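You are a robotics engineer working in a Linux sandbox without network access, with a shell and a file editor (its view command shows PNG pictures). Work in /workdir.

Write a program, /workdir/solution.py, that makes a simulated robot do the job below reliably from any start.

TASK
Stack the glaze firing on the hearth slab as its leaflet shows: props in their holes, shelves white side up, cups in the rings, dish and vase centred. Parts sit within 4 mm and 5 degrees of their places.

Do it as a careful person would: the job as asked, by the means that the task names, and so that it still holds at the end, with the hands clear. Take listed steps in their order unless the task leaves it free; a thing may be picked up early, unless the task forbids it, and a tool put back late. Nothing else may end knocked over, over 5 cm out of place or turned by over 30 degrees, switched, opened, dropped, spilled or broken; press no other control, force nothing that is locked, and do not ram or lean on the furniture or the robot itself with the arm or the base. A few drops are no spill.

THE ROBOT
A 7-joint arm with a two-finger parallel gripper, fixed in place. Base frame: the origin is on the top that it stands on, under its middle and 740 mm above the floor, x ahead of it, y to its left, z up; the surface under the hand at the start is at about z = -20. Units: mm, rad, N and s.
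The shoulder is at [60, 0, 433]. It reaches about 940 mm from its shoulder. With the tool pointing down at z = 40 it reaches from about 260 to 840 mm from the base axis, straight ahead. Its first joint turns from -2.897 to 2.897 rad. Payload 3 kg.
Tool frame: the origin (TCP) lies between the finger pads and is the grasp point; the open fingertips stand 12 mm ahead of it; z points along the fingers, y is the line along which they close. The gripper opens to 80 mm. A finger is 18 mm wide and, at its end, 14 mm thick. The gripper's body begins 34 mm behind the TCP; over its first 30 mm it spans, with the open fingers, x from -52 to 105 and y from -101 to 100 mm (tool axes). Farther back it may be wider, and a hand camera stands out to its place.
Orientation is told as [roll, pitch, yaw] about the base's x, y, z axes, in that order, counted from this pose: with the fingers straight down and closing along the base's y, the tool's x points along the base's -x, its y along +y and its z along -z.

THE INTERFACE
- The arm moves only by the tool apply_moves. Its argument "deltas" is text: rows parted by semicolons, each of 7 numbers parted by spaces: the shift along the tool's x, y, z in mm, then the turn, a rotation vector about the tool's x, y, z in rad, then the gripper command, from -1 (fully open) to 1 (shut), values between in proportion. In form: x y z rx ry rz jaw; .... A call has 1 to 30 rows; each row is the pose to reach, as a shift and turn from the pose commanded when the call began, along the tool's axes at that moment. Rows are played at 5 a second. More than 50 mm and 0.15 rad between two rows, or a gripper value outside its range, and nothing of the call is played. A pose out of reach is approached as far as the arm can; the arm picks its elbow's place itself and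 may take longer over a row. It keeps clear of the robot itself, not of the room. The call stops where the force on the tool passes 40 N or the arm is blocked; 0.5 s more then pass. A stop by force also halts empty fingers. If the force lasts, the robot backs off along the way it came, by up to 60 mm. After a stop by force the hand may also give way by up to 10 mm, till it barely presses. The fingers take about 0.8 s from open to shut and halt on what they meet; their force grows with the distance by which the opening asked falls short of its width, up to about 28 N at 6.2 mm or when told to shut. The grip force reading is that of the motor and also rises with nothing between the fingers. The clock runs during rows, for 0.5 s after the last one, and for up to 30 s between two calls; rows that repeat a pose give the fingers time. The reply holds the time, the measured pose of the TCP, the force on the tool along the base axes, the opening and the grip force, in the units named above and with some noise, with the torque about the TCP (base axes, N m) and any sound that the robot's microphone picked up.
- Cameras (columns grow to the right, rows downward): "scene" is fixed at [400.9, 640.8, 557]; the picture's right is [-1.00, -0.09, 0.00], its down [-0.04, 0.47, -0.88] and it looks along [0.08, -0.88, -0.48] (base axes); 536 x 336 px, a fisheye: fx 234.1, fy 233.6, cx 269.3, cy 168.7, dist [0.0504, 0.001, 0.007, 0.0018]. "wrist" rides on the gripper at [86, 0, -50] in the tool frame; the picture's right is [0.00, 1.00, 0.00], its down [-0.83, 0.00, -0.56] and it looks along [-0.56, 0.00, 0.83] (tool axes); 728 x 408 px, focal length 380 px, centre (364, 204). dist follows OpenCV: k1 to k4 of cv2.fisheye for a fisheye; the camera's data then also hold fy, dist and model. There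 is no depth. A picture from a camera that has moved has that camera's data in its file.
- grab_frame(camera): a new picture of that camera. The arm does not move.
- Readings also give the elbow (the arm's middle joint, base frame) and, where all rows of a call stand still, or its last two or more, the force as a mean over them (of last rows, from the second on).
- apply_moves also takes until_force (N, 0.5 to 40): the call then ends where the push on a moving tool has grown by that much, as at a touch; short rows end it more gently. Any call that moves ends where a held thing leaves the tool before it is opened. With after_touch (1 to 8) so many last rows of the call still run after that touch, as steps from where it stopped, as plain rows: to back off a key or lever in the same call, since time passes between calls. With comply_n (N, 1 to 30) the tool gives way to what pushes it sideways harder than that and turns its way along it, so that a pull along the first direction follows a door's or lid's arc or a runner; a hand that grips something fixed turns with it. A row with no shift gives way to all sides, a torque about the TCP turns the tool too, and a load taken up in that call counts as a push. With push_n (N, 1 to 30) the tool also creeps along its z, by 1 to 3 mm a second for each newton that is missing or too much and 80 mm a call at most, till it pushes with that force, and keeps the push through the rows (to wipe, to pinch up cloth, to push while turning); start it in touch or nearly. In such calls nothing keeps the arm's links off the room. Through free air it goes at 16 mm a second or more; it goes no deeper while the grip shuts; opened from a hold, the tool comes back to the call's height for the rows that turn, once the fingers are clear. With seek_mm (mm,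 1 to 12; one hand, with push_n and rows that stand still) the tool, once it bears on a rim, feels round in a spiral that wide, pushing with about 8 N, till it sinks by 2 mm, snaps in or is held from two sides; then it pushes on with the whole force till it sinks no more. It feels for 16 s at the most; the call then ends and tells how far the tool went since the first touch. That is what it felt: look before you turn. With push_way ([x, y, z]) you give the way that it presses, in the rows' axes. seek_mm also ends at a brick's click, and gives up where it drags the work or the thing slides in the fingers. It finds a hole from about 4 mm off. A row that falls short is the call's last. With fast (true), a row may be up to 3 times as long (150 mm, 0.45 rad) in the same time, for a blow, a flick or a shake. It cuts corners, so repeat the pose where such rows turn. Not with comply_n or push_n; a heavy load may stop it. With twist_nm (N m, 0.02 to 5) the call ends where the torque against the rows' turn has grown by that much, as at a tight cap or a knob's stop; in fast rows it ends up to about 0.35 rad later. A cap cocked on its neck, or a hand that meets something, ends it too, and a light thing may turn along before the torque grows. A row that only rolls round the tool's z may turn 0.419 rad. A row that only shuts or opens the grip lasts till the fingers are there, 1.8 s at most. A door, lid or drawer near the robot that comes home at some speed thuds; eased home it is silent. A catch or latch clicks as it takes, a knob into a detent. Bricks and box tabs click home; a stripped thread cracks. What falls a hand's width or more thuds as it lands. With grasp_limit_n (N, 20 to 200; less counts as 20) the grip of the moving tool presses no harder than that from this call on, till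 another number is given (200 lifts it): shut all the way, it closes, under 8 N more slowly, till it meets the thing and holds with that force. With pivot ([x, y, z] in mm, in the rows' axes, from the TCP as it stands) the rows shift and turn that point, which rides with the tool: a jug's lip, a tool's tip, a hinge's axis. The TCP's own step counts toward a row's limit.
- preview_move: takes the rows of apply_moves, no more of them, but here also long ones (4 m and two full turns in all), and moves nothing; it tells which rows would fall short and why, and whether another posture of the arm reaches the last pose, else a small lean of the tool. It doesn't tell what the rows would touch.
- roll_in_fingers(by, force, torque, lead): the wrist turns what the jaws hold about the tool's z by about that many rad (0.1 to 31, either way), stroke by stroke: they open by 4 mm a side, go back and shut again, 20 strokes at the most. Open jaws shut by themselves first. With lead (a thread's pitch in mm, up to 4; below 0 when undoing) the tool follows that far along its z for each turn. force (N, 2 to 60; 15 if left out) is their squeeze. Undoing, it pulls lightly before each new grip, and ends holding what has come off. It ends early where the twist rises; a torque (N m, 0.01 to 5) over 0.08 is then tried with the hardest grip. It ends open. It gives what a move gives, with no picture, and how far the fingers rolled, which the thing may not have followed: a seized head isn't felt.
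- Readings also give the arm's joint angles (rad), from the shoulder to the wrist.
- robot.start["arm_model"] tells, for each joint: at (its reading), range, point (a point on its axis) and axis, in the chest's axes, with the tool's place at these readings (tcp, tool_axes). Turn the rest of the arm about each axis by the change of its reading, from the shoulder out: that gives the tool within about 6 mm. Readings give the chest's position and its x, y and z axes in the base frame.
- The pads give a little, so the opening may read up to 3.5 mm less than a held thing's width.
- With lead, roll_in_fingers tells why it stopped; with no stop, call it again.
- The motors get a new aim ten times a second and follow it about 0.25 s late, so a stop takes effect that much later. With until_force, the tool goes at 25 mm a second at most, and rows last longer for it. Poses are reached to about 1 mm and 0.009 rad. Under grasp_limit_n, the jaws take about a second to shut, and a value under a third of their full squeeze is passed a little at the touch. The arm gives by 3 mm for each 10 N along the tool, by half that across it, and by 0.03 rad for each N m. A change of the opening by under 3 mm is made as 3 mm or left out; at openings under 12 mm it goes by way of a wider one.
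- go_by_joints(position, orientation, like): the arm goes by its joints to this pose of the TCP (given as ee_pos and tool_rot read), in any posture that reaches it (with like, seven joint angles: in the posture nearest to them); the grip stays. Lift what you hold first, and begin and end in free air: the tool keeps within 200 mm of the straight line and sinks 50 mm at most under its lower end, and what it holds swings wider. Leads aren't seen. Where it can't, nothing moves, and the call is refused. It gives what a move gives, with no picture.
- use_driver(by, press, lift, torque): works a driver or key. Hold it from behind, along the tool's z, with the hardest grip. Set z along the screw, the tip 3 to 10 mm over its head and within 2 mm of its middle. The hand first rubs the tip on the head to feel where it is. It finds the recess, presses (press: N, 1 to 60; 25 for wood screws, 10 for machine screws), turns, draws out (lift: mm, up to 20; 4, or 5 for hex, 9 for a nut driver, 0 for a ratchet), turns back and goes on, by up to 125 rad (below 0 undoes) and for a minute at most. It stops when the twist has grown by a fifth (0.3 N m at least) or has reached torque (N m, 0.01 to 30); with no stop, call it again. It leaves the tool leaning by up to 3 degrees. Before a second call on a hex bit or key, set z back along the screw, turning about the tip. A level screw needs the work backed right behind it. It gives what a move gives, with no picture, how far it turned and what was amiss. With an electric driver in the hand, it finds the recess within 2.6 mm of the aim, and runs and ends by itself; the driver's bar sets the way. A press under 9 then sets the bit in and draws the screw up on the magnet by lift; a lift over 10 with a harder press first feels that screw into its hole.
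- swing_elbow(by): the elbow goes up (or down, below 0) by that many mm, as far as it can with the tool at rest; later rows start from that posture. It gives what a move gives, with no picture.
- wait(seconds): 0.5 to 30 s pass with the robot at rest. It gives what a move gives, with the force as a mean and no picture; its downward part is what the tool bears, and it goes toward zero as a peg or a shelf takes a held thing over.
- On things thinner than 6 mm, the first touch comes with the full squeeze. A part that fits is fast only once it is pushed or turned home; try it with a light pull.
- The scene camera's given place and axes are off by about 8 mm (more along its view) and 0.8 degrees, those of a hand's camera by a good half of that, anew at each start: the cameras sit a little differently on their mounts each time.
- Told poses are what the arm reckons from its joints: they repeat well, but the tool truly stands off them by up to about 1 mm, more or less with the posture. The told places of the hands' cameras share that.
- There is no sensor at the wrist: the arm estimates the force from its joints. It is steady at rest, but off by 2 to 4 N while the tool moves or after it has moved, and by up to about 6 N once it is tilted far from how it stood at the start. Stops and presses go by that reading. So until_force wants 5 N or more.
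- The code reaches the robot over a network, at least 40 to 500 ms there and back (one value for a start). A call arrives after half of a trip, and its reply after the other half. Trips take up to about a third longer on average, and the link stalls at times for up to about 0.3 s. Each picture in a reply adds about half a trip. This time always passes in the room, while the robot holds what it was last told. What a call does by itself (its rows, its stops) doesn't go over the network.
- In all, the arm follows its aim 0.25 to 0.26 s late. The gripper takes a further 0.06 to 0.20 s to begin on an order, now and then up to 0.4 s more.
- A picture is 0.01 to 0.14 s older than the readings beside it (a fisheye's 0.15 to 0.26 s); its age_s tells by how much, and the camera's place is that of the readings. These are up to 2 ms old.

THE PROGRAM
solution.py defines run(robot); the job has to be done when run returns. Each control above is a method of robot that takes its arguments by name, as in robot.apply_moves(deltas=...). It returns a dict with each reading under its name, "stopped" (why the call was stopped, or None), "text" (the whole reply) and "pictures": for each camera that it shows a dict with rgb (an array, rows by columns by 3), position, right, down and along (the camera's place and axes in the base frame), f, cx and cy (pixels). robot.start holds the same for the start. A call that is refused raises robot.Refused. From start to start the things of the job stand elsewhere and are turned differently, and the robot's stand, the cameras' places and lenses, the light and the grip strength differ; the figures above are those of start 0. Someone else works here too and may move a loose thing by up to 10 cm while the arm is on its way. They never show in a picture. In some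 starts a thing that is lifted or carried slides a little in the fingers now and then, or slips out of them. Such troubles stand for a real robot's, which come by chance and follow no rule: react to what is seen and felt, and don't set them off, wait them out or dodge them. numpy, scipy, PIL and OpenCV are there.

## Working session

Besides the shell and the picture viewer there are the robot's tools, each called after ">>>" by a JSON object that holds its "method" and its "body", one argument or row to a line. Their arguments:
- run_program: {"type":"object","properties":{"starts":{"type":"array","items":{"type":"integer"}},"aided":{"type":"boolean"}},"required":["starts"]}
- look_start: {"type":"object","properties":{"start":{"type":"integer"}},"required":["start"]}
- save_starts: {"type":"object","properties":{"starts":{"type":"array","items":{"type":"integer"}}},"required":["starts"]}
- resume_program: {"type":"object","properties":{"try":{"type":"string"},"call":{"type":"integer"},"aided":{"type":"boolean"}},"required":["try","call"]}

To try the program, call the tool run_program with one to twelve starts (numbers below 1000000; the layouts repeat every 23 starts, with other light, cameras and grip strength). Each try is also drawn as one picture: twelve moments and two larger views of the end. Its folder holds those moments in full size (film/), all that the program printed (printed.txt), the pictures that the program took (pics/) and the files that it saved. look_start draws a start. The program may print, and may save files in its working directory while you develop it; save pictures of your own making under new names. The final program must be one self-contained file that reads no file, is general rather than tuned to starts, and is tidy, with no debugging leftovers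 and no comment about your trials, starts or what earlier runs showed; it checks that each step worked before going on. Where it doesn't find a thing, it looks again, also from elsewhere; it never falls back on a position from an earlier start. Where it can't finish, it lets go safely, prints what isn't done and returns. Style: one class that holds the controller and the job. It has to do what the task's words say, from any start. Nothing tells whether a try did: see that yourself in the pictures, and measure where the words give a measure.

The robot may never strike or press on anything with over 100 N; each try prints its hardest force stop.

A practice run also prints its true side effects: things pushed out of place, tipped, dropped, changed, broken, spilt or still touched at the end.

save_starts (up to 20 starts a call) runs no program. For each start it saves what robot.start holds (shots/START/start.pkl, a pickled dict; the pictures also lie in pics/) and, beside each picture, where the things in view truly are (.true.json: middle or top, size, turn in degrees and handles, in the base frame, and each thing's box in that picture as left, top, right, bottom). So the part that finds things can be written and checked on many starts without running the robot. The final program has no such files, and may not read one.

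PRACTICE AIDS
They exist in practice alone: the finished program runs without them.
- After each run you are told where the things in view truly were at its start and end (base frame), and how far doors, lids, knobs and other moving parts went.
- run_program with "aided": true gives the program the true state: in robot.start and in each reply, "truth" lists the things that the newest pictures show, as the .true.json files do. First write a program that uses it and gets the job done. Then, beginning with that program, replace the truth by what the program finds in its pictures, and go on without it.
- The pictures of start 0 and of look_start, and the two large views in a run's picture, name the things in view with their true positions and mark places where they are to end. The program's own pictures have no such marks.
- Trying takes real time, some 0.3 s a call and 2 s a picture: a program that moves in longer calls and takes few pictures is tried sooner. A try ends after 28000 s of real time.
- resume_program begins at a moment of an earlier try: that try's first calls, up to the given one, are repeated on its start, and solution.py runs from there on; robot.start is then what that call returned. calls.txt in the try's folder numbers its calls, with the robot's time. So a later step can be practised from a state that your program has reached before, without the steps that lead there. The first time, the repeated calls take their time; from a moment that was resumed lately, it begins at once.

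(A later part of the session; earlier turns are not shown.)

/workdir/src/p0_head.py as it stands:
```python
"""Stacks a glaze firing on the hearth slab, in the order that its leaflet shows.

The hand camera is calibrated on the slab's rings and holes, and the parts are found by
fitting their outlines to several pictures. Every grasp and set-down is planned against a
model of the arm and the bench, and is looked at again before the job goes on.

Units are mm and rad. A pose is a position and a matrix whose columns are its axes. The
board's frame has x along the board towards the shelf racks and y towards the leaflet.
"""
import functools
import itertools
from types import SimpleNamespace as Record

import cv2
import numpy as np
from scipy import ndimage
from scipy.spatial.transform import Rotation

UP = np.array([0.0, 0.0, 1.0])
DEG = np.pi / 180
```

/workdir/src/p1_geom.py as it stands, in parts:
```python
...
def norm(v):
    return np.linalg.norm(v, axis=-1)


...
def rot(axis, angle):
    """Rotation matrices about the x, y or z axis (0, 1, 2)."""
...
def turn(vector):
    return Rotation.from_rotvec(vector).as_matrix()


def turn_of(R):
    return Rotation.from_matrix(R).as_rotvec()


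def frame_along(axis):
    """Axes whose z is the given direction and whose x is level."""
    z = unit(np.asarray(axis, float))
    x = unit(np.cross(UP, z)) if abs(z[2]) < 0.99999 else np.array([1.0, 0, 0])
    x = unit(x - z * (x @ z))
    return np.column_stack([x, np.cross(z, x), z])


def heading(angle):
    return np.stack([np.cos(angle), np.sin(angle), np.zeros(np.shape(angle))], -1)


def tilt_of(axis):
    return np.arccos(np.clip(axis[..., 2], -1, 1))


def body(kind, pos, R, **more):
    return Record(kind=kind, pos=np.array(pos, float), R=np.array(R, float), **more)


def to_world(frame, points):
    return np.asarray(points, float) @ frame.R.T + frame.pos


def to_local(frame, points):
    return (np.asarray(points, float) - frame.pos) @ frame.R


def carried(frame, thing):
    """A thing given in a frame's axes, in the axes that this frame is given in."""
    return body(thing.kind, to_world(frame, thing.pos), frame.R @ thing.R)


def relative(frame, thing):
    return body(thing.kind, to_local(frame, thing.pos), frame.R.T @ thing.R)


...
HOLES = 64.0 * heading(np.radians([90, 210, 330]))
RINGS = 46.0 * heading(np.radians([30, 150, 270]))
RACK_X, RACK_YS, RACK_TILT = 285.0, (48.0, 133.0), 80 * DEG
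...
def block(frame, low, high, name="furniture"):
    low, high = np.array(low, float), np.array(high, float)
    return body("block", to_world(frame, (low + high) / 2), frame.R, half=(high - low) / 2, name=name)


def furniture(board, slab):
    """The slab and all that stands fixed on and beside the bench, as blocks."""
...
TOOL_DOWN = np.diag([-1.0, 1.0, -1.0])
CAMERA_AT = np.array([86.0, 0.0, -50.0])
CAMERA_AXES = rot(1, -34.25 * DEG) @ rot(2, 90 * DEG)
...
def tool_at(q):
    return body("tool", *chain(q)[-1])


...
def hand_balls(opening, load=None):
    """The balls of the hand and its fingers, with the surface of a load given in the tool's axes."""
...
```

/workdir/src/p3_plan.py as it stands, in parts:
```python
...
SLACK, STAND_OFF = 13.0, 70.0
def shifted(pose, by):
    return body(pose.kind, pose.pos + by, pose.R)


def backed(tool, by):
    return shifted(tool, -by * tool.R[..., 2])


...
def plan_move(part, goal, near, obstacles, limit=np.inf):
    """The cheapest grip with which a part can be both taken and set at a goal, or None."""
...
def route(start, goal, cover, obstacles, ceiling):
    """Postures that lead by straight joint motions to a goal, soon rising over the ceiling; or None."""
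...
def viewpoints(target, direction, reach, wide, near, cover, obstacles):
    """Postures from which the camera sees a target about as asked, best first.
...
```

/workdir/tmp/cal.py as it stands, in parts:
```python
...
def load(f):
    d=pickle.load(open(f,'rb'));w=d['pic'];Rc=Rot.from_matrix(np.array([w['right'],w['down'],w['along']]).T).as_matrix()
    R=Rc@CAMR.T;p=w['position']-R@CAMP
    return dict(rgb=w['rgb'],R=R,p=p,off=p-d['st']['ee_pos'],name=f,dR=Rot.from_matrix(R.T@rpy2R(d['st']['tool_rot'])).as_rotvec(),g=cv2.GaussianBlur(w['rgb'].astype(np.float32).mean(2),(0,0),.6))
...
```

```bash
cd /workdir; ls src; (OMP_NUM_THREADS=1 timeout 570 python3 tmp/t8.py 2 3 4 5 6 7 8 9 10 11 > tmp/a.txt 2>&1 &  OMP_NUM_THREADS=1 timeout 570 python3 tmp/t8.py 12 13 14 15 16 17 18 19 20 21 22 > tmp/b.txt 2>&1; wait); cat tmp/a.txt tmp/b.txt
```

```text
p0_head.py
p1_geom.py
p3_plan.py
tall 252; short 178; cup 256; dish 178; vase 124; shelf 8; 
== start 2 13 [250. 610.   0.]
  time 53
== start 3 13 [150. 610.   0.]
   short [ 436. -159.   -7.] tilt 90 lean 60 costs 2.1 2.8 1.7 [1.   1.64 0.32 0.57 0.26 0.85 1.58] tip 0
  time 37
== start 4 13 [150. 610.   0.]
  FAIL tall [ 126. -195.   -7.] tilt 90 takes [] alone [90, 100, 110, 120]
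  time 33
== start 5 13 [ 50. 610.   0.]
  FAIL tall [ 294. -210.   -7.] tilt 90 takes [70] alone []
   short [ -16. -197.   -7.] tilt 90 lean 70 costs 2.0 4.7 4.8 [ 0.99  1.32 -0.25  1.25  0.64  0.28 -3.5 ] tip 0
  time 47
== start 6 13 [-50. 610.   0.]
  FAIL tall [451. -16.  -7.] tilt 90 takes [90] alone []
  FAIL short [ -98. -199.   -7.] tilt 90 takes [80, 90, 100] alone []
  time 43
== start 7 13 [200. 610.   0.]
  time 43
== start 8 13 [ 50. 610.   0.]
  FAIL tall [ 144. -210.   -7.] tilt 90 takes [70, 80, 90, 100, 110, 120] alone []
  time 41
== start 9 13 [150. 610.   0.]
  time 39
== start 10 13 [250. 610.   0.]
   cup [-317. -100.   12.] tilt 0 lean 30 costs 1.5 2.7 3.7 [ 0.12  1.64 -0.    0.57  0.08  0.41 -0.12] tip 0
  time 38
== start 11 13 [100. 660.   0.]
  FAIL cup [-442.  -36.    0.] tilt 88 takes [40, 50, 60, 70] alone []
  time 28
tall 252; short 178; cup 256; dish 178; vase 124; shelf 8; 
== start 12 13 [200. 560.   0.]
   tall [  54. -207.   -7.] tilt 90 lean 80 costs 2.2 1.7 3.1 [ 0.8   1.2  -0.17  1.41  0.43  0.4  -0.4 ] tip 0
   cup [-441.   38.    0.] tilt 88 lean 40 costs 1.3 3.8 3.6 [ 0.03  1.33 -0.08  1.14 -1.35  0.64 -1.2 ] tip 0
  time 61
== start 13 13 [150. 610.   0.]
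   short [129. -47.   5.] tilt 90 lean 80 costs 2.2 2.4 2.4 [ 1.52  1.19 -0.65  1.72  0.87  0.59  1.21] tip 0
  time 50
== start 14 13 [200. 560.   0.]
   tall [ 222. -199.   -6.] tilt 92 lean 80 costs 2.2 4.9 1.8 [ 0.82  1.53  0.02  0.63  0.18  1.11 -3.18] tip 0
  time 44
== start 15 13 [200. 560.   0.]
   cup [-195. -204.    0.] tilt 88 lean 40 costs 1.3 3.3 4.1 [0.18 1.44 0.2  0.98 1.28 0.44 1.38] tip 0
  time 41
== start 16 13 [200. 660.   0.]
  FAIL tall [ 252. -208.   -7.] tilt 90 takes [60, 70] alone []
  time 34
== start 17 13 [150. 610.   0.]
  FAIL tall [  86. -205.   -7.] tilt 90 takes [90, 100] alone []
  time 35
== start 18 13 [200. 560.   0.]
   tall [452. -73.  -7.] tilt 90 lean 70 costs 2.0 2.8 3.1 [ 1.07  1.08  0.16  1.63  0.54  0.38 -1.77] tip 0
   cup [-384. -134.   12.] tilt 0 lean 40 costs 1.3 2.2 3.7 [ 0.13  1.62 -0.11  0.72 -0.07  0.1  -2.9 ] tip 0
  time 36
== start 19 13 [150. 610.   0.]
  FAIL cup [-203. -210.    0.] tilt 88 takes [40, 50, 60, 70] alone []
  time 38
== start 20 13 [ 50. 610.   0.]
  FAIL cup [ -71. -205.    0.] tilt 88 takes [50, 60, 70, 80, 90] alone []
  time 44
== start 21 13 [150. 610.   0.]
  time 47
== start 22 13 [200. 610.   0.]
  time 40
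```

```bash
cd /workdir; cat > src/p4_ctrl.py <<'EOF'

# ---------------------------------------------------------------- the controller and the job


class Setback(Exception):
    """A step did not work; the job goes on after a fresh look."""


class KilnStacker:
    def __init__(self, robot):
        self.robot = robot
        self.opening = 80.0
        self.load = None
        self.board = self.slab = None
        self.parts, self.views = [], []
        self.mount = np.zeros(7)
        self.note(robot.start)
        self.camera_drift = told_tool(robot.start["pictures"]["wrist"]).pos - self.tool.pos

    # ------------------------------------------------------------ moving

    def note(self, reply):
        self.q = np.array(reply["joint angles"], float)
        self.tool = body("tool", reply["ee_pos"], Rotation.from_euler("xyz", reply["tool_rot"]).as_matrix() @ TOOL_DOWN)
        self.width, self.force = reply["gripper_width"], np.array(reply["ft_force"], float)
        self.stopped = reply.get("stopped")

    def play(self, rows, **options):
        """Plays rows of a pose and an opening."""
        text = []
        for pose, opening in rows:
            step = relative(self.tool, pose)
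            text.append(" ".join(f"{value:.4f}" for value in (*step.pos, *turn_of(step.R), 1 - opening / 40)))
        self.opening = rows[-1][1]
        self.note(self.robot.apply_moves(deltas=";".join(text), **options))

    def glide(self, *poses, step=25.0, **options):
        """Moves the tool through poses along straight lines."""
        rows, last = [], self.tool
        for pose in poses:
            twist = turn_of(last.R.T @ pose.R)
            count = int(max(norm(pose.pos - last.pos) / step, norm(twist) / 0.08)) + 1
            rows += [(body("tool", last.pos + share * (pose.pos - last.pos), last.R @ turn(share * twist)),
                      self.opening) for share in np.linspace(0, 1, count + 1)[1:]]
            last = pose
        for first in range(0, len(rows), 30):
            self.play(rows[first:first + 30], **options)
            if self.stopped:
                break

    def set_fingers(self, *openings):
        self.play([(self.tool, float(np.clip(opening, 0, 80))) for opening in openings])

    def obstacles(self, *but):
        return furniture(self.board, self.slab) + [part for part in self.parts if all(part is not b for b in but)]

    def cover(self):
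        return hand_balls(self.width, self.load)

    def swing(self, goal, depth=0):
        """One straight motion of the joints, in halves where the arm would not go it at once."""
        tools = tool_at(np.linspace(self.q, goal, 9))
        straight = np.linspace(tools.pos[0], tools.pos[-1], 9)
        if norm(tools.pos - straight).max() < 120 and tools.pos[:, 2].min() > straight[:, 2].min() - 35:
            try:
                orientation = Rotation.from_matrix(tools.R[-1] @ TOOL_DOWN).as_euler("xyz")
                self.note(self.robot.go_by_joints(position=tools.pos[-1].tolist(), orientation=orientation.tolist(),
                                                  like=goal.tolist()))
                if self.stopped or np.abs(self.q - goal).max() > 0.35:
                    raise Setback(f"the arm did not get there ({self.stopped})")
                return
            except self.robot.Refused:
                if depth > 2:
                    return self.glide(*[body("tool", p, R) for p, R in zip(tools.pos[1:], tools.R[1:])])
        self.swing((self.q + goal) / 2, depth + 1)
        self.swing(goal, depth + 1)

    def travel(self, goal):
        """Goes to a posture by a way that keeps clear of everything known; False if there is none."""
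        if np.abs(goal - self.q).max() < 0.02:
            return True
        ceiling = block(self.board, [-480, -260, -60], [500, 180, 85])
        way = route(self.q, goal, self.cover(), self.obstacles(), ceiling)
        for q in way or []:
            self.swing(q)
        return way is not None

    def aim(self, target, direction, reach, wide=None):
        """Takes the camera to where it sees a target about as asked; False if it can't get there."""
        options = viewpoints(target, direction, reach, wide, self.q, self.cover(), self.obstacles())
        return any(self.travel(q) for q in options[:4])

    def picture(self, told=None):
        told = told or self.robot.grab_frame(camera="wrist")["pictures"]["wrist"]
        view = Record(rgb=told["rgb"], tool=shifted(told_tool(told), -self.camera_drift), width=self.width)
        self.views.append(view)
        return view
EOF
cat >> src/p1_geom.py <<'EOF'


def told_tool(picture):
    """The tool's pose that goes with a hand camera's told place."""
    R = Rotation.from_matrix(np.column_stack([picture["right"], picture["down"], picture["along"]])).as_matrix()
    R = R @ CAMERA_AXES.T
    return body("tool", picture["position"] - R @ CAMERA_AT, R)
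EOF
python3 - <<'EOF'
import sys;sys.path.insert(0,'/workdir/tmp')
from world import *
for s in (0,1,2):
    st=pickle.load(open(f'/workdir/shots/{s}/start.pkl','rb'))
    w=st['pictures']['wrist'];T=told_tool(w);print({k:v for k,v in w.items() if k!='rgb'});print(T.pos-st['ee_pos'],turn_of(T.R@(Rotation.from_euler('xyz',st['tool_rot']).as_matrix()@TOOL_DOWN).T)*1000,st['ee_pos'],st['tool_rot'])
import glob
for f in sorted(glob.glob('/workdir/runs/009_start1/c*.pkl'))[:6]:
    d=pickle.load(open(f,'rb'));T=told_tool(d['pic']);st=d['st'];print(T.pos-st['ee_pos'],turn_of(T.R.T@(Rotation.from_euler('xyz',st['tool_rot']).as_matrix()@TOOL_DOWN))*1000)
print(d['truth'][:3])
EOF
```

```text
{'position': array([106.1, 520.6, 344.6]), 'right': array([-0.,  1.,  0.]), 'down': array([ 0.83, -0.  ,  0.56]), 'along': array([ 0.56,  0.  , -0.83]), 'f': 380.4, 'cx': 364.0, 'cy': 204.0, 'age_s': 0.039}
[0.1  1.34 0.  ] [ 0.48 -0.05  0.2 ] [192.0, 519.3, 294.6] [0.0, 0.0, 0.0]
{'position': array([ 385.9, -105. ,  335.6]), 'right': array([-0.,  1., -0.]), 'down': array([0.83, 0.  , 0.56]), 'along': array([ 0.56,  0.  , -0.83]), 'f': 380.4, 'cx': 364.0, 'cy': 204.0, 'age_s': 0.035}
[-1.65 -0.63  0.31] [-0.07 -0.91  0.06] [473.5, -104.2, 285.2] [0.0, 0.002, 0.002]
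{'position': array([405.3, 268.4, 367.6]), 'right': array([-0.,  1., -0.]), 'down': array([0.83, 0.  , 0.56]), 'along': array([ 0.56, -0.  , -0.83]), 'f': 380.4, 'cx': 364.0, 'cy': 204.0, 'age_s': 0.045}
[ 0.58 -1.48 -0.31] [-1.11  2.45  0.92] [490.6, 269.9, 317.7] [0.0, 0.0, 0.0]
[-1.88 -0.33 -0.16] [-0.    0.41  0.98]
[-1.86 -0.08  0.11] [ 0.35 -0.12  1.02]
[-1.63 -0.65 -0.16] [ 0.24 -0.66  1.25]
[-1.59 -0.58 -0.02] [0.03 0.02 1.39]
[-1.75 -0.49  0.19] [ 0.22 -1.01  1.43]
[-1.6  -0.77  0.  ] [-0.2   0.04  1.26]
[{'name': 'tall kiln prop', 'centre': [585.0, 456.0, 31.0], 'size': [27.0, 27.0, 78.0], 'yaw': 10.0, 'tilt': 0, 'foot_top_z': [-8.0, 70.0]}, {'name': 'tall kiln prop', 'centre': [524.0, 500.0, 31.0], 'size': [27.0, 27.0, 78.0], 'yaw': -94.0, 'tilt': 0, 'foot_top_z': [-8.0, 70.0]}, {'name': 'tall kiln prop', 'centre': [270.0, 693.0, -7.0], 'size': [27.0, 27.0, 78.0], 'yaw': 45.0, 'tilt': 90, 'foot_top_z': [-25.0, 12.0]}]
```

```bash
cd /workdir; cat > tmp/dev1.py <<'EOF'

import pickle
np.set_printoptions(precision=2,suppress=True,linewidth=170)
def kind_of(t):
    n=t['name']
    if n=='kiln shelf': return 'shelf'
    if 'prop' in n: return n.split()[0]
    if 'glazed' in n: return n.split()[-1]
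def part_of(t,board=None):
    k=kind_of(t);a=np.radians(t['yaw']-90);tl=np.radians(t['tilt'])
    R=frame_along(heading(a)*np.sin(tl)+UP*np.cos(tl))
    if k=='shelf': R=board.R@rot(0,80*DEG)@rot(2,-90*DEG)
    return body(k,t['centre'],R)
def goals(slab):
    G=[('tall',h+35*UP) for h in HOLES]+[('cup',h+20*UP) for h in RINGS]+[('shelf',75*UP)]+[('short',h+102.5*UP) for h in HOLES]+[('dish',95*UP),('shelf',130*UP),('vase',176*UP)]
    return [carried(slab,body(k,p,np.eye(3))) for k,p in G]
class Dev(KilnStacker):
    n=0
    def note(s,r):
        super().note(r);s.t=r['t'];s.reply=r
    def log(s,what,want=None,q=None):
        m='%6.1f %-9s F%s w%.1f'%(s.t,what,s.force.round(1),s.width)
        if want is not None: m+=' e%s r%s'%((s.tool.pos-want.pos).round(1),(turn_of(s.tool.R@want.R.T)*1000).round())
        if q is not None: m+=' dq%.2f'%np.abs(s.q-q).max()
        print(m,s.stopped or '',s.reply.get('sound') or '')
    def shot(s,name):
        o=s.robot.grab_frame(camera='wrist');v=s.picture(o['pictures']['wrist']);s.truth=o.get('truth')
        pickle.dump(dict(rgb=v.rgb,pos=v.tool.pos,R=v.tool.R,width=v.width,truth=s.truth,name=name),open('v%03d_%s.pkl'%(s.n,name),'wb'));s.n+=1
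    def true(s,kind,pos):
        c=[t for t in s.truth if kind_of(t)==kind]
        return min(c,key=lambda t:norm(t['centre']-pos)) if c else None
    def setup(s):
        T=s.robot.start['truth'];Rb=rot(2,135*DEG)
        sh=np.array(sorted([t['centre'] for t in T if t['name']=='kiln shelf'])[0]);c=sh-Rb@[285,133,0];c[2]=0
        c=Rb@(np.round(Rb.T@c/10)*10);s.board=body('f',c,Rb);s.slab=body('slab',c+[0,0,17],Rb)
        s.parts=[carried(s.board,body('shelf',[285,y,71.3],rot(0,80*DEG)@rot(2,-90*DEG))) for y in RACK_YS];s.add(T)
    def add(s,T):
        for t in T:
            if kind_of(t) and kind_of(t)!='shelf':
                p=part_of(t)
                if not any(norm(p.pos-o.pos)<5 for o in s.parts):s.parts.append(p)
    def job(s,g):
        best=None
        for p in s.parts:
            if p.kind==g.kind and not hasattr(p,'done'): best=plan_move(p,g,s.q,s.obstacles(p),best.cost if best else np.inf) or best
        if not best: print('no plan',g.kind);return
        pl=best;p=pl.part;tk,pt=pl.take,pl.put
        print('--',g.kind,to_local(s.board,p.pos).round(),'lean %.0f'%(tilt_of(-pl.grip.tool.R[:,2])/DEG),pl.grip.tool.pos.round(),'cost %.1f w%.1f tip %.0f'%(pl.cost,pl.grip.width,tilt_of(pt.part.R[:,2])/DEG))
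        if not s.travel(tk.q_back): print('no way');return
        s.set_fingers(tk.opening);s.log('pre',backed(tk.tool,STAND_OFF),tk.q_back);s.shot('pre')
        s.glide(backed(tk.tool,20));s.glide(tk.tool,step=6,until_force=14);s.log('at',tk.tool,tk.q)
        s.set_fingers(0);s.log('shut',tk.tool)
        s.load=relative(s.tool,tk.part);s.parts=[o for o in s.parts if o is not p]
        s.glide(shifted(s.tool,tk.lift*.2),step=6);s.glide(shifted(tk.tool,tk.lift));s.log('lift',shifted(tk.tool,tk.lift),tk.q_up)
        if not s.travel(pt.q_up): print('no way2');return
        s.log('above',shifted(pt.tool,pt.lift),pt.q_up);s.shot('held')
        L=carried(s.tool,s.load);t=s.true(g.kind,L.pos);print('   held',t and (t['centre']-L.pos,t['tilt'],t['yaw']),'tilt want %.1f'%(tilt_of(L.R[:,2])/DEG))
        s.glide(shifted(pt.tool,8*UP),step=15);s.log('near',shifted(pt.tool,8*UP));s.shot('near')
        s.glide(shifted(pt.tool,-1*UP),step=1.5,until_force=8);s.log('down',pt.tool,pt.q)
        if g.kind=='shelf': s.set_fingers(*np.arange(13,47,3))
        else: s.set_fingers(pt.opening)
        s.load=None;s.log('open')
        s.glide(backed(pt.tool,STAND_OFF),step=18);s.log('back',backed(pt.tool,STAND_OFF),pt.q_back);s.shot('post')
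        t=s.true(g.kind,g.pos);print('   placed',t and (t['centre']-g.pos,t['tilt']))
        g.done=True;s.parts.append(g)
def run(robot):
    d=Dev(robot);d.setup()
    d.parts.append(block(d.board,[-480,-260,-60],[500,180,85]))
    for x in(-250,250):
        d.aim(to_world(d.board,[x,-40,0]),d.board.R@[0,-.2,-1],380,d.board.R[:,0]);d.shot('s');d.log('survey');
        u=d.parts.pop(next(i for i,p in enumerate(d.parts) if p.kind=='block'));d.add(d.truth);d.parts.append(u)
    d.parts=[p for p in d.parts if p.kind!='block']
    print(len(d.parts))
    for g in goals(d.slab): d.job(g)
EOF
cat src/p0_head.py src/p1_geom.py src/p3_plan.py src/p4_ctrl.py tmp/dev1.py > solution.py; python3 -c "import solution"
```

```text
(no output)
```

>>> {"method": "run_program", "body": {
  "starts": [0],
  "aided": true
}}

```text
start 0: the program ran to its end; ended at 337 s after 268 calls; force stops 0; side effects: none; picture: runs/010_start0/film.png
truly, at the start (base frame, mm): tall kiln prop middle [678.0, 402.0, -7.0], turned -39.0 degrees; tall kiln prop middle [556.0, 420.0, 31.0], turned 7.0 degrees; tall kiln prop middle [344.0, 621.0, 31.0], turned 10.0 degrees; glazed sake cup middle [521.0, 57.0, 12.0], turned 126.0 degrees; glazed sake cup middle [607.0, 9.0, 12.0], turned -141.0 degrees; glazed sake cup middle [682.0, 168.0, 12.0], turned -147.0 degrees; kiln shelf middle [302.0, 422.0, 71.0], turned 141.0 degrees; short kiln prop middle [607.0, 386.0, 19.0], turned -50.0 degrees; short kiln prop middle [460.0, 619.0, -7.0], turned -47.0 degrees; short kiln prop middle [341.0, 470.0, 19.0], turned -134.0 degrees; glazed salt dish middle [779.0, 206.0, 7.0], turned 41.0 degrees; kiln shelf middle [242.0, 362.0, 71.0], turned 141.0 degrees; glazed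 posy vase middle [769.0, 10.0, 33.0], turned -84.0 degrees; shipping label middle [81.0, 601.0, 55.0], turned 135.0 degrees; label feeder middle [54.0, 574.0, 18.0], turned 135.0 degrees; fern stamp middle [196.0, 653.0, -8.0], turned 131.0 degrees
truly, at the end (base frame, mm): tall kiln prop middle [436.0, 226.0, 31.0], turned 70.0 degrees; tall kiln prop middle [553.0, 182.0, 30.0], turned 54.0 degrees; tall kiln prop middle [606.0, 246.0, 30.0], turned -119.0 degrees; glazed sake cup middle [578.0, 295.0, 37.0], turned -155.0 degrees; glazed sake cup middle [570.0, 212.0, 37.0], turned 125.0 degrees; glazed sake cup middle [353.0, 190.0, 6.0], turned -68.0 degrees; kiln shelf middle [487.0, 321.0, 34.0], turned 135.0 degrees; short kiln prop middle [406.0, 132.0, -2.0], turned -51.0 degrees; short kiln prop middle [424.0, 405.0, 11.0], turned 14.0 degrees; short kiln prop middle [529.0, 266.0, 47.0], turned -175.0 degrees; glazed salt dish middle [526.0, 270.0, 33.0], turned 40.0 degrees; kiln shelf middle [499.0, 130.0, 19.0], turned -57.0 degrees; glazed posy vase middle [722.0, 46.0, 33.0], turned -83.0 degrees; hearth slab middle [534.0, 251.0, 5.0], turned 135.0 degrees; kiln board middle [537.0, 255.0, 1.0], turned 135.0 degrees; leaflet middle [181.0, 209.0, 113.0], turned 135.0 degrees
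0.2 -0.7] w70.7 e[-0.2  0.1  0.1] r[-1. -2.  4.] dq0.02  
 276.0 at        F[-1.9 -0.6  0.7] w70.7 e[-0.8  0.  -0.4] r[-2.  1.  4.] dq0.02  
 277.7 shut      F[-2.1 -0.6  0.8] w56.2 e[-0.7  0.  -0.2] r[0. 0. 2.]  
 279.6 lift      F[-2.3  1.4 -1.3] w56.2 e[-0.7 -0.2 -0.7] r[-1.  3.  4.] dq0.02  
 283.7 above     F[ 1.4  2.9 -0.5] w56.2 e[-0.3 -0.3 -0.4] r[0. 0. 2.] dq0.02  
   held (array([0.22, 0.88, 0.2 ]), 0, 26.0) tilt want 0.0
 285.0 near      F[-1.  -0.2 -1.2] w56.2 e[ 0.2 -0.3  1.1] r[-1. -1.  4.]  
 287.1 down      F[-1.4 -1.6  0.1] w56.2 e[ 0.5  0.2 -1.3] r[ 0.  0. -6.] dq0.03  
 288.2 open      F[-1.4 -1.7  0.6] w68.2  
 289.6 back      F[-1.   1.9 -2.2] w68.2 e[-0.6 -0.2 -0.1] r[ 0. -3.  4.] dq0.03  
   placed (array([  0.6 ,  11.44, -80.  ]), 0)
-- shelf [285.  48.  71.] lean 90 [-61.  35.   0.] cost 2.0 w10.0 tip 3
 295.4 pre       F[ 0.1 -2.   2.4] w22.8 e[ 0.3 -0.3 -0. ] r[-0. -1. -1.] dq0.05  
 297.9 at        F[-4.  -0.7  1.2] w22.8 e[ 0.   0.2 -0.1] r[-1. -0. -2.] dq0.02  
 298.9 shut      F[-4.2 -1.6  1. ] w10.0 e[-0.3 -0.  -0.2] r[-5.  3.  1.]  
 301.2 lift      F[-2.9  0.4 -4.4] w10.0 e[ 0.8 -0.8 -0.4] r[-4. -1.  1.] dq0.03  
 306.3 above     F[-3.6  0.9  1.2] w10.0 e[ 0.4  0.3 -0.6] r[4. 0. 2.] dq0.02  
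   held (array([0.91, 0.25, 0.12]), 3, 136.0) tilt want 2.9
 307.3 near      F[-2.9  1.3  1.4] w10.0 e[-0.2 -0.5  0.4] r[-2.  1.  1.]  
 309.4 down      F[-3.6 -0.7  1.5] w10.0 e[ 0.1 -0.  -1.3] r[-2.  1.  1.] dq0.02  
 312.6 open      F[-3.7 -0.5  2.7] w46.6  
 313.9 back      F[0.2 0.7 0.5] w46.6 e[-0.3 -0.3  0.7] r[-2.  7.  4.] dq0.03  
   placed (array([-56.4 ,  23.44, -42.  ]), 28)
-- vase [-337.    9.   33.] lean 0 [ 0.  0. 34.] cost 0.9 w34.3 tip 0
 322.5 pre       F[-2.2  1.   0.1] w46.2 e[0.4 0.4 0.2] r[2. 0. 0.] dq0.05  
 325.1 at        F[-1.4 -0.5 -0.2] w46.2 e[ 0.1  0.3 -0.4] r[-7. -1.  0.] dq0.03  
 326.5 shut      F[-1.3 -0.7 -0.2] w0.0 e[ 0.1  0.  -0.4] r[-7. -1.  0.]  
 328.4 lift      F[-3.2  1.  -1.9] w0.0 e[ 0.5 -0.8  0.3] r[2. 0. 0.] dq0.04  
 331.4 above     F[-1.5  0.8  0.5] w0.0 e[-0.4 -0.4  0.4] r[0. 0. 4.] dq0.00  
   held (array([ 185.23, -208.35, -205.8 ]), 0, -83.0) tilt want 0.4
 332.7 near      F[-2.3  0.4 -0.1] w0.0 e[ 0.4  0.4 -0.1] r[-1.  2. -5.]  
 334.6 down      F[-2.2  0.2  1.3] w0.0 e[-0.3  0.2 -1.6] r[-1.  2.  2.] dq0.00  
 335.8 open      F[-2.2  0.2  1.2] w44.2  
 337.1 back      F[-1.8  0.5 -3.1] w44.2 e[ 0.1 -0.3  0.5] r[ 1. -2. -5.] dq0.00  
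   placed (array([ 184.6 , -208.56, -160.  ]), 0)
```

```bash
cd /workdir; head -90 runs/010_start0/printed.txt
```

```text
   4.4 survey    F[-3.4  1.3  2.5] w80.0  
   8.2 survey    F[-0.7 -1.8 -2.6] w80.0  
13
-- tall [ 104. -130.   31.] lean 0 [ 0.  0. 25.] cost 0.4 w27.0 tip 0
  20.9 pre       F[-2.7 -1.4  1.2] w40.0 e[-0.2 -0.4 -0.2] r[-2. -1.  1.] dq0.00  
  23.3 at        F[-2.8  1.   0. ] w40.0 e[-0.1  0.3  0.1] r[ 4. -0. -4.] dq0.01  
  24.3 shut      F[-2.6  1.2  0.3] w27.0 e[0.  0.3 0.1] r[ 4. -0. -4.]  
  26.2 lift      F[-3.  -0.2 -1.4] w27.0 e[-0.7  0.1  0.1] r[ 3.  1. -4.] dq0.01  
  29.1 above     F[-2.   1.  -0.6] w27.0 e[ 0.3 -0.4  0.5] r[ 1. -3. -2.] dq0.01  
   held (array([-0.37,  0.46, -0.4 ]), 0, -7.0) tilt want 0.2
  30.4 near      F[-2.1  0.3  0.1] w27.0 e[-0.   0.7 -0.3] r[ 0.  0. -1.]  
  32.2 down      F[-2.   0.1  4. ] w27.0 e[-1.  -0.   0.2] r[-2. -1. -1.] dq0.01  
  33.2 open      F[-0.8  0.9  1.2] w37.0  
  34.6 back      F[-2.6  0.8 -0.8] w37.0 e[ 0.2 -0.9  0. ] r[-2. -1. -1.] dq0.01  
   placed (array([-1.15, -0.3 ,  0.  ]), 0)
-- tall [ 396. -122.   31.] lean 0 [ 0.  0. 25.] cost 0.4 w27.0 tip 0
  44.9 pre       F[-0.6 -0.5 -0.6] w40.0 e[-0.1 -0.4 -0.1] r[ 3.  2. -0.] dq0.02  
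  47.4 at        F[-1.8  0.9  1.6] w40.0 e[-0.8 -0.3  0.3] r[-3.  2. -0.] dq0.02  
  48.4 shut      F[-1.7  1.2  1.5] w26.9 e[-0.6 -0.4  0.3] r[-2. -7. -0.]  
  50.3 lift      F[-1.4  1.5 -4.9] w26.9 e[0.6 0.  0.3] r[ 4.  2. -1.] dq0.02  
  52.8 above     F[-2.1  1.6 -3.9] w26.9 e[-0.5 -1.   0. ] r[ 3. -1.  0.] dq0.01  
   held (array([-0.34, -0.1 , -0.7 ]), 0, -35.0) tilt want 0.6
  54.1 near      F[-2.6 -1.  -0.9] w26.9 e[0.8 1.  0.4] r[ 2. -1.  1.]  
  56.1 down      F[-2.4 -1.1  3.9] w26.9 e[-0.   0.3  0.5] r[-5. -1.  3.] dq0.01  
  57.1 open      F[-1.9 -0.8  0.6] w37.0  
  58.5 back      F[-2.9 -0.5 -1.7] w37.0 e[ 0.3 -0.6  0.2] r[-5.  4. -5.] dq0.01  
   placed (array([0.78, 0.01, 0.  ]), 0)
-- tall [   5. -204.   -7.] lean 80 [7. 0. 8.] cost 8.5 w27.0 tip 0
  64.0 pre       F[-0.8  0.9 -0.1] w39.8 e[-0.2  0.   0.4] r[-1. -4.  3.] dq0.02  
  66.7 at        F[-2.7 -0.8  0.9] w39.8 e[-0.4 -0.7  0.1] r[-0.  0.  4.] dq0.03  
  67.9 shut      F[-1.9 -0.4  0.7] w25.9 e[-0.4 -0.6  0.5] r[-0.  0.  4.]  
  69.8 lift      F[-2.6  0.5 -1.9] w25.9 e[-0.5 -0.1  0.5] r[ 1. -3. -5.] dq0.03  
  75.3 above     F[-2.9  0.  -1.5] w25.9 e[ 0.5  0.7 -0. ] r[-4. -0. -6.] dq0.01  
   held (array([ 0.54, -0.51,  0.74]), 180, -19.0) tilt want 0.3
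  76.7 near      F[-3.2 -1.4 -1.6] w25.9 e[-0.8 -0.2 -0.1] r[ 6. -1.  5.]  
  78.6 down      F[-2.4 -1.4  0.5] w25.9 e[ 0.   0.2 -0.3] r[-2. -1.  4.] dq0.01  
  79.5 open      F[-3.3 -2.4  2.5] w37.0  
  80.9 back      F[-4.1 -2.6 -2.6] w37.0 e[-0.3 -0.7 -0.7] r[-7. -0.  4.] dq0.02  
   placed (array([ 0.16, -0.38,  0.  ]), 180)
-- cup [-163.  -41.   12.] lean 0 [ 0.  0. 10.] cost 0.7 w44.5 tip 0
  93.7 pre       F[-2.7 -0.2  0.2] w57.8 e[ 0.   0.  -0.2] r[-3. -1.  2.] dq0.01  
  96.2 at        F[-2.5 -1.3  1.4] w57.8 e[-0.7  0.6 -1.2] r[-2.  2. -3.] dq0.01  
  97.9 shut      F[-2.6 -1.4  1.3] w43.2 e[-0.6  0.2 -1.2] r[-2.  2. -3.]  
  99.9 lift      F[-2.1  0.9 -1.3] w43.2 e[-0.3 -0.6 -0.6] r[-2.  3. -3.] dq0.01  
 103.4 above     F[-1.1  1.5 -1.7] w43.2 e[-0.7 -0.2 -0.5] r[-3.  1.  3.] dq0.01  
   held (array([ 0.07, -0.37,  0.3 ]), 0, -122.0) tilt want 0.1
 104.6 near      F[-1.7 -0.7  0.2] w43.2 e[0.4 0.4 0.4] r[ 5. -6. -6.]  
 106.7 down      F[-2.6  0.7  0.5] w43.2 e[ 0.4  0.  -0.7] r[4. 4. 3.] dq0.02  
 107.7 open      F[-2.2  0.2  0.4] w54.2  
 109.0 back      F[-1.1  0.4 -1.3] w54.2 e[-0.5  0.1 -0.5] r[-3.  2.  3.] dq0.02  
   placed (array([ 0.03, -0.46,  0.  ]), 0)
-- cup [-223.  124.   12.] lean 0 [ 0.  0. 10.] cost 0.6 w44.5 tip 0
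 115.5 pre       F[-1.2  0.9 -1.2] w57.2 e[-0.4  0.5 -0.1] r[-1. -2.  2.] dq0.02  
 118.0 at        F[-2.9 -1.3  2. ] w57.2 e[ 0.5  0.1 -0.6] r[-1.  4.  0.] dq0.03  
 119.7 shut      F[-2.3 -1.2  1.1] w42.5 e[ 0.2  0.1 -0.6] r[ 1. -4.  0.]  
 121.6 lift      F[-0.8 -1.6 -2.4] w42.4 e[-0.6  1.   0.6] r[-1.  3.  0.] dq0.03  
 125.6 above     F[-1.4  0.1 -0.6] w42.4 e[-0.4 -0.1 -0.7] r[ 1. -5. -2.] dq0.04  
   held (array([ 1.18, -0.23,  0.1 ]), 0, 134.0) tilt want 0.3
 126.8 near      F[-2.5 -0.8  0.6] w42.4 e[0.3 0.1 0.7] r[-1.  3. -0.]  
 128.9 down      F[-2.8 -1.1  1.8] w42.4 e[ 0.2  0.4 -0.7] r[-1.  3. -0.] dq0.01  
 129.9 open      F[-2.9 -1.2  2.4] w54.4  
 131.2 back      F[-1.5 -0.5 -1.6] w54.4 e[-0.8  0.2  0.2] r[1. 2. 2.] dq0.02  
   placed (array([ 0.69, -0.13,  0.  ]), 0)
-- cup [-128.  151.   12.] lean 0 [ 0.  0. 10.] cost 0.5 w44.5 tip 0
 136.4 pre       F[-2.7  1.  -2.1] w57.4 e[-0.2  0.1  0.2] r[0. 2. 3.] dq0.01  
 139.0 at        F[-2.2  1.   0.9] w57.4 e[-0.1  0.1  0.2] r[ 1. -5.  3.] dq0.03  
 140.5 shut      F[-2.3  1.1  1.1] w43.2 e[-0.3  0.1  0. ] r[-1. -5.  1.]  
 142.4 lift      F[-1.5  0.7 -2.9] w43.2 e[-0.5 -0.6 -0.9] r[-1.  3.  2.] dq0.01  
 145.9 above     F[-0.8  1.8 -0.1] w43.2 e[0.4 0.4 0.2] r[ 5. -3. -2.] dq0.01  
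   held (array([-0.45, -0.79, -0.2 ]), 0, -150.0) tilt want 0.1
 147.2 near      F[-3.1  0.9  0.7] w43.2 e[-0.7 -0.7 -0.3] r[-3.  1.  4.]  
 149.0 down      F[-3.   1.6  2.9] w43.2 e[0.1 0.6 0. ] r[-1.  0.  4.] dq0.01  
 150.0 open      F[-3.4  1.3  1.5] w54.2  
 151.4 back      F[-2.6 -0.1 -2. ] w54.2 e[-0.  -0.5  0.2] r[-2.  1.  2.] dq0.01  
   placed (array([ 0.07, -0.09,  0.  ]), 0)
-- shelf [285. 133.  71.] lean 90 [-58.  16.   0.] cost 3.8 w10.0 tip 9
 170.7 pre       F[-1.6 -0.4 -0.7] w23.2 e[-0.4 -0.2  0.7] r[-2.  4.  4.] dq0.34  
 173.3 at        F[-2.3  0.4  2.7] w23.2 e[-0.8 -0.1  0. ] r[ 4. -5. -5.] dq0.22  
 174.3 shut      F[-3.5 -1.8  2.7] w10.0 e[ 0.1 -0.3 -0.1] r[-7. -3. -1.]  
 176.6 lift      F[-1.5  1.4 -5.1] w10.0 e[-0.2 -0.3  0.5] r[ 1. -2. -3.] dq0.35  
 187.5 above     F[-2.6  3.3 -3.6] w10.0 e[ 0.3 -0.6 -0.5] r[-4.  3.  1.] dq0.02  
   held (array([ 0.82,  0.01, -0.5 ]), 9, -105.0) tilt want 9.0
 188.7 near      F[-2.6  1.9 -3.3] w10.0 e[-0.8  0.1  0.1] r[ 4. -3.  0.]  
 190.8 down      F[-4.2  0.3 -1.7] w10.0 e[ 0.9  0.4 -0.7] r[ 4.  4. -1.] dq0.03  
 194.3 open      F[-4.2  1.2 -1.9] w46.6  
 195.7 back      F[-2.8  2.9 -2.5] w46.6 e[-0.  -0.3  0.5] r[-1.  2. -1.] dq0.03  
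   placed (array([ -15.4 , -103.56,  -31.  ]), 36)
-- short [  44. -142.   19.] lean 0 [ 0.  0. 14.] cost 0.8 w27.0 tip 0
 205.9 pre       F[-2.   0.3 -0.5] w40.2 e[ 0.3  0.1 -0.3] r[-2.  2.  3.] dq0.02  
 208.5 at        F[-3.1  1.   1.7] w40.2 e[ 0.  -0.1 -0.1] r[-1. -6.  3.] dq0.05  
```

View /workdir/runs/010_start0/film.png

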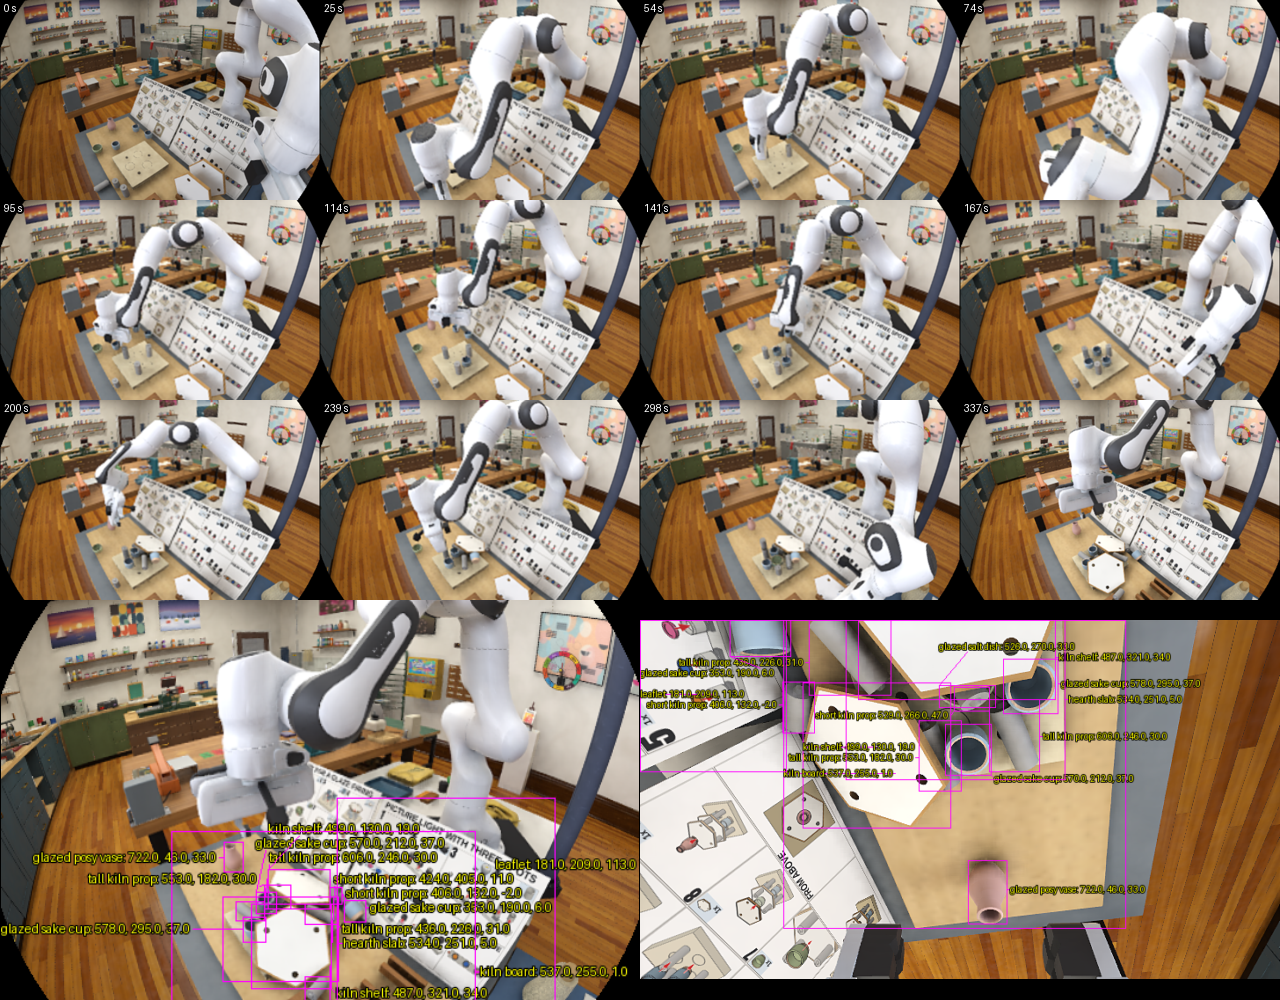

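```bash
cd /workdir; ls runs/010_start0/ | tr '\n' ' '; ls runs/010_start0/pics | grep png | tr '\n' ' '; sed -n 118,160p runs/010_start0/calls.txt | cut -c1-150; cat > tmp/pk.py <<'EOF'
import sys,pickle,cv2,numpy as np
out,cols,sc=sys.argv[1],int(sys.argv[2]),float(sys.argv[3]);I=[]
for f in sys.argv[4:]:
    d=pickle.load(open(f,'rb'));im=cv2.resize(d['rgb'][...,::-1].copy(),None,fx=sc,fy=sc,interpolation=cv2.INTER_AREA);cv2.putText(im,f[-28:-4],(3,14),0,.5,(0,255,255));I.append(im)
while len(I)%cols:I.append(I[0]*0)
cv2.imwrite(out,np.vstack([np.hstack(I[i:i+cols]) for i in range(0,len(I),cols)]))
EOF
python3 tmp/pk.py tmp/m1.png 2 1 runs/010_start0/v02[6-9]*.pkl
```

```text
calls.txt film film.png pics printed.txt solution.py v000_s.pkl v001_s.pkl v002_pre.pkl v003_held.pkl v004_near.pkl v005_post.pkl v006_pre.pkl v007_held.pkl v008_near.pkl v009_post.pkl v010_pre.pkl v011_held.pkl v012_near.pkl v013_post.pkl v014_pre.pkl v015_held.pkl v016_near.pkl v017_post.pkl v018_pre.pkl v019_held.pkl v020_near.pkl v021_post.pkl v022_pre.pkl v023_held.pkl v024_near.pkl v025_post.pkl v026_pre.pkl v027_held.pkl v028_near.pkl v029_post.pkl v030_pre.pkl v031_held.pkl v032_near.pkl v033_post.pkl v034_pre.pkl v035_held.pkl v036_near.pkl v037_post.pkl v038_pre.pkl v039_held.pkl v040_near.pkl v041_post.pkl v042_pre.pkl v043_held.pkl v044_near.pkl v045_post.pkl v046_pre.pkl v047_held.pkl v048_near.pkl v049_post.pkl v050_pre.pkl v051_held.pkl v052_near.pkl v053_post.pkl 000_scene.png 000_wrist.png 003_wrist.png 006_wrist.png 010_wrist.png 019_wrist.png 022_wrist.png 026_wrist.png 030_wrist.png 039_wrist.png 042_wrist.png 046_wrist.png 050_wrist.png 062_wrist.png 064_wrist.png 069_wrist.png 075_wrist.png 086_wrist.png 088_wrist.png 093_wrist.png 098_wrist.png 107_wrist.png 110_wrist.png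 114_wrist.png 119_wrist.png 129_wrist.png 131_wrist.png 136_wrist.png 160_wrist.png 172_wrist.png 174_wrist.png 178_wrist.png 185_wrist.png 195_wrist.png 197_wrist.png 201_wrist.png 205_wrist.png 213_wrist.png 215_wrist.png 220_wrist.png 223_wrist.png 233_wrist.png 235_wrist.png 239_wrist.png 246_wrist.png 256_wrist.png 258_wrist.png 262_wrist.png 266_wrist.png 276_wrist.png 278_wrist.png 283_wrist.png 288_wrist.png 297_wrist.png 299_wrist.png 303_wrist.png 118 157.4 s go_by_joints
119 158.3 s go_by_joints
120 160.5 s apply_moves
121 162.8 s apply_moves
122 165.1 s apply_moves
123 167.3 s apply_moves
124 169.6 s apply_moves
125 170.7 s apply_moves
126 170.8 s grab_frame
127 172.0 s apply_moves
128 173.3 s apply_moves
129 174.3 s apply_moves
130 175.5 s apply_moves
131 176.6 s apply_moves
132 179.8 s go_by_joints
133 182.6 s go_by_joints
134 185.4 s go_by_joints
135 187.5 s go_by_joints
136 187.5 s grab_frame
137 188.7 s apply_moves
138 188.8 s grab_frame
139 190.8 s apply_moves
140 194.3 s apply_moves
141 195.7 s apply_moves
142 195.8 s grab_frame
143 200.2 s go_by_joints
144 202.1 s go_by_joints
145 204.0 s go_by_joints
146 205.0 s go_by_joints
147 205.9 s apply_moves
148 206.0 s grab_frame
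149 207.2 s apply_moves
150 208.5 s apply_moves
151 209.5 s apply_moves
152 210.4 s apply_moves
153 211.4 s apply_moves
154 212.4 s go_by_joints
155 214.3 s go_by_joints
156 215.1 s go_by_joints
157 215.2 s grab_frame
158 216.4 s apply_moves
159 216.4 s grab_frame
160 218.4 s apply_moves
```

View /workdir/tmp/m1.png

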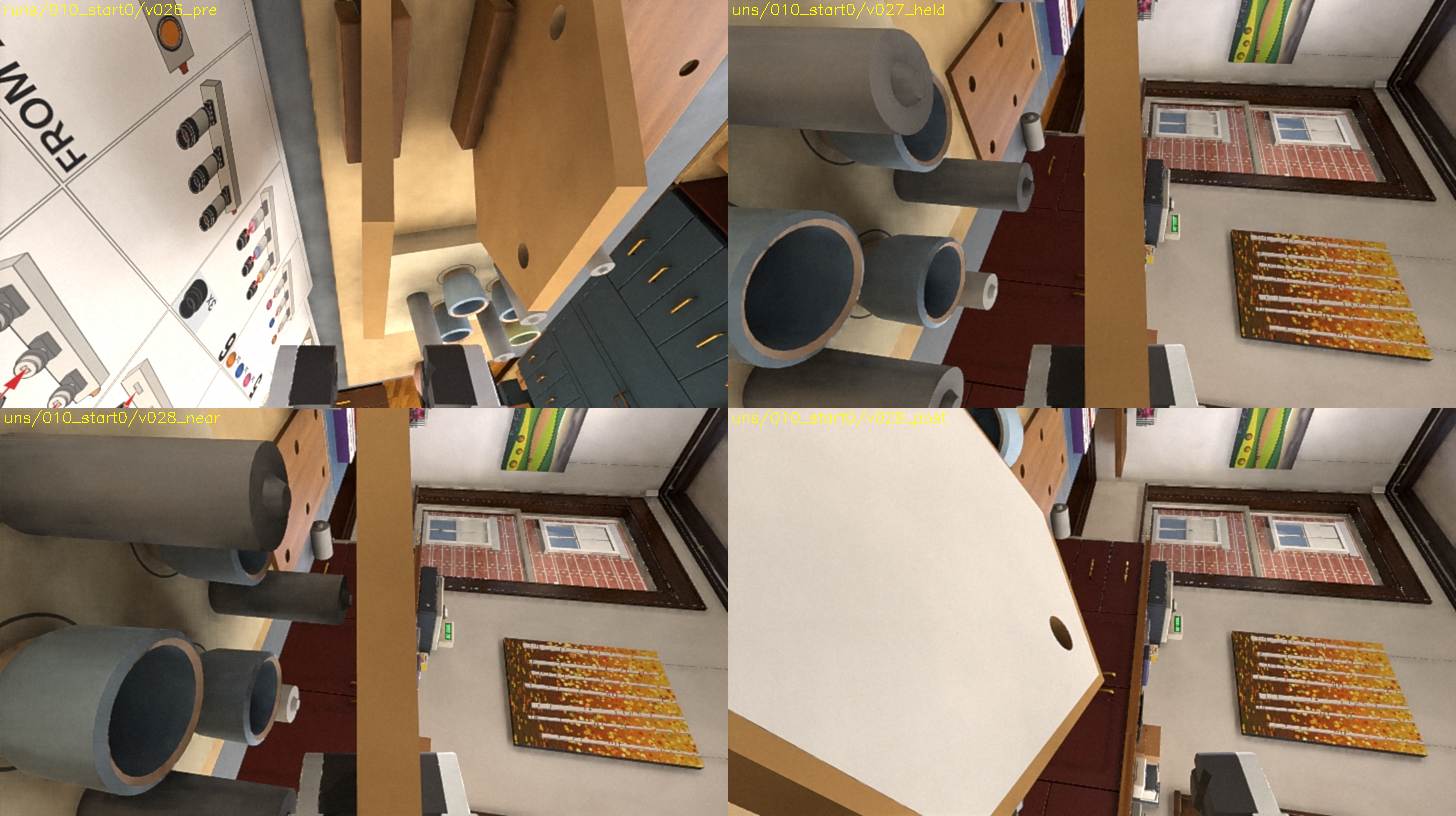

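```bash
cd /workdir; cp tmp/dev1.py tmp/dev1_lib.py; sed -i '/^def run/,$d' tmp/dev1_lib.py; cat > tmp/r.py <<'EOF'
def resume(robot):
    d=Dev.__new__(Dev);d.robot=robot;d.opening=0;d.load=None;d.parts=[];d.views=[];d.note(robot.start);d.camera_drift=np.array([.1,1.34,0]);return d
def run(robot):
    d=resume(robot);Rb=rot(2,135*DEG);d.board=body('f',Rb@[-200,-560,0],Rb);d.slab=body('slab',d.board.pos+[0,0,17],Rb)
    g=goals(d.slab)[6];T=d.tool
    for o in(22,34,46,52,58,64,68):
        d.set_fingers(*np.linspace(max(d.width,10),o,4 if o<47 else 3)[1:]);d.log('open')
        if o in(22,46,58,68):
            d.shot('o');t=d.true('shelf',g.pos);print(t and (t['centre']-g.pos,t['tilt'],t['yaw']))
    d.glide(backed(T,70),step=18);d.log('back');d.shot('post');t=d.true('shelf',g.pos);print(t and (t['centre']-g.pos,t['tilt'],t['yaw']))
EOF
cat src/p0_head.py src/p1_geom.py src/p3_plan.py src/p4_ctrl.py tmp/dev1_lib.py tmp/r.py > solution.py
```

```text
(no output)
```

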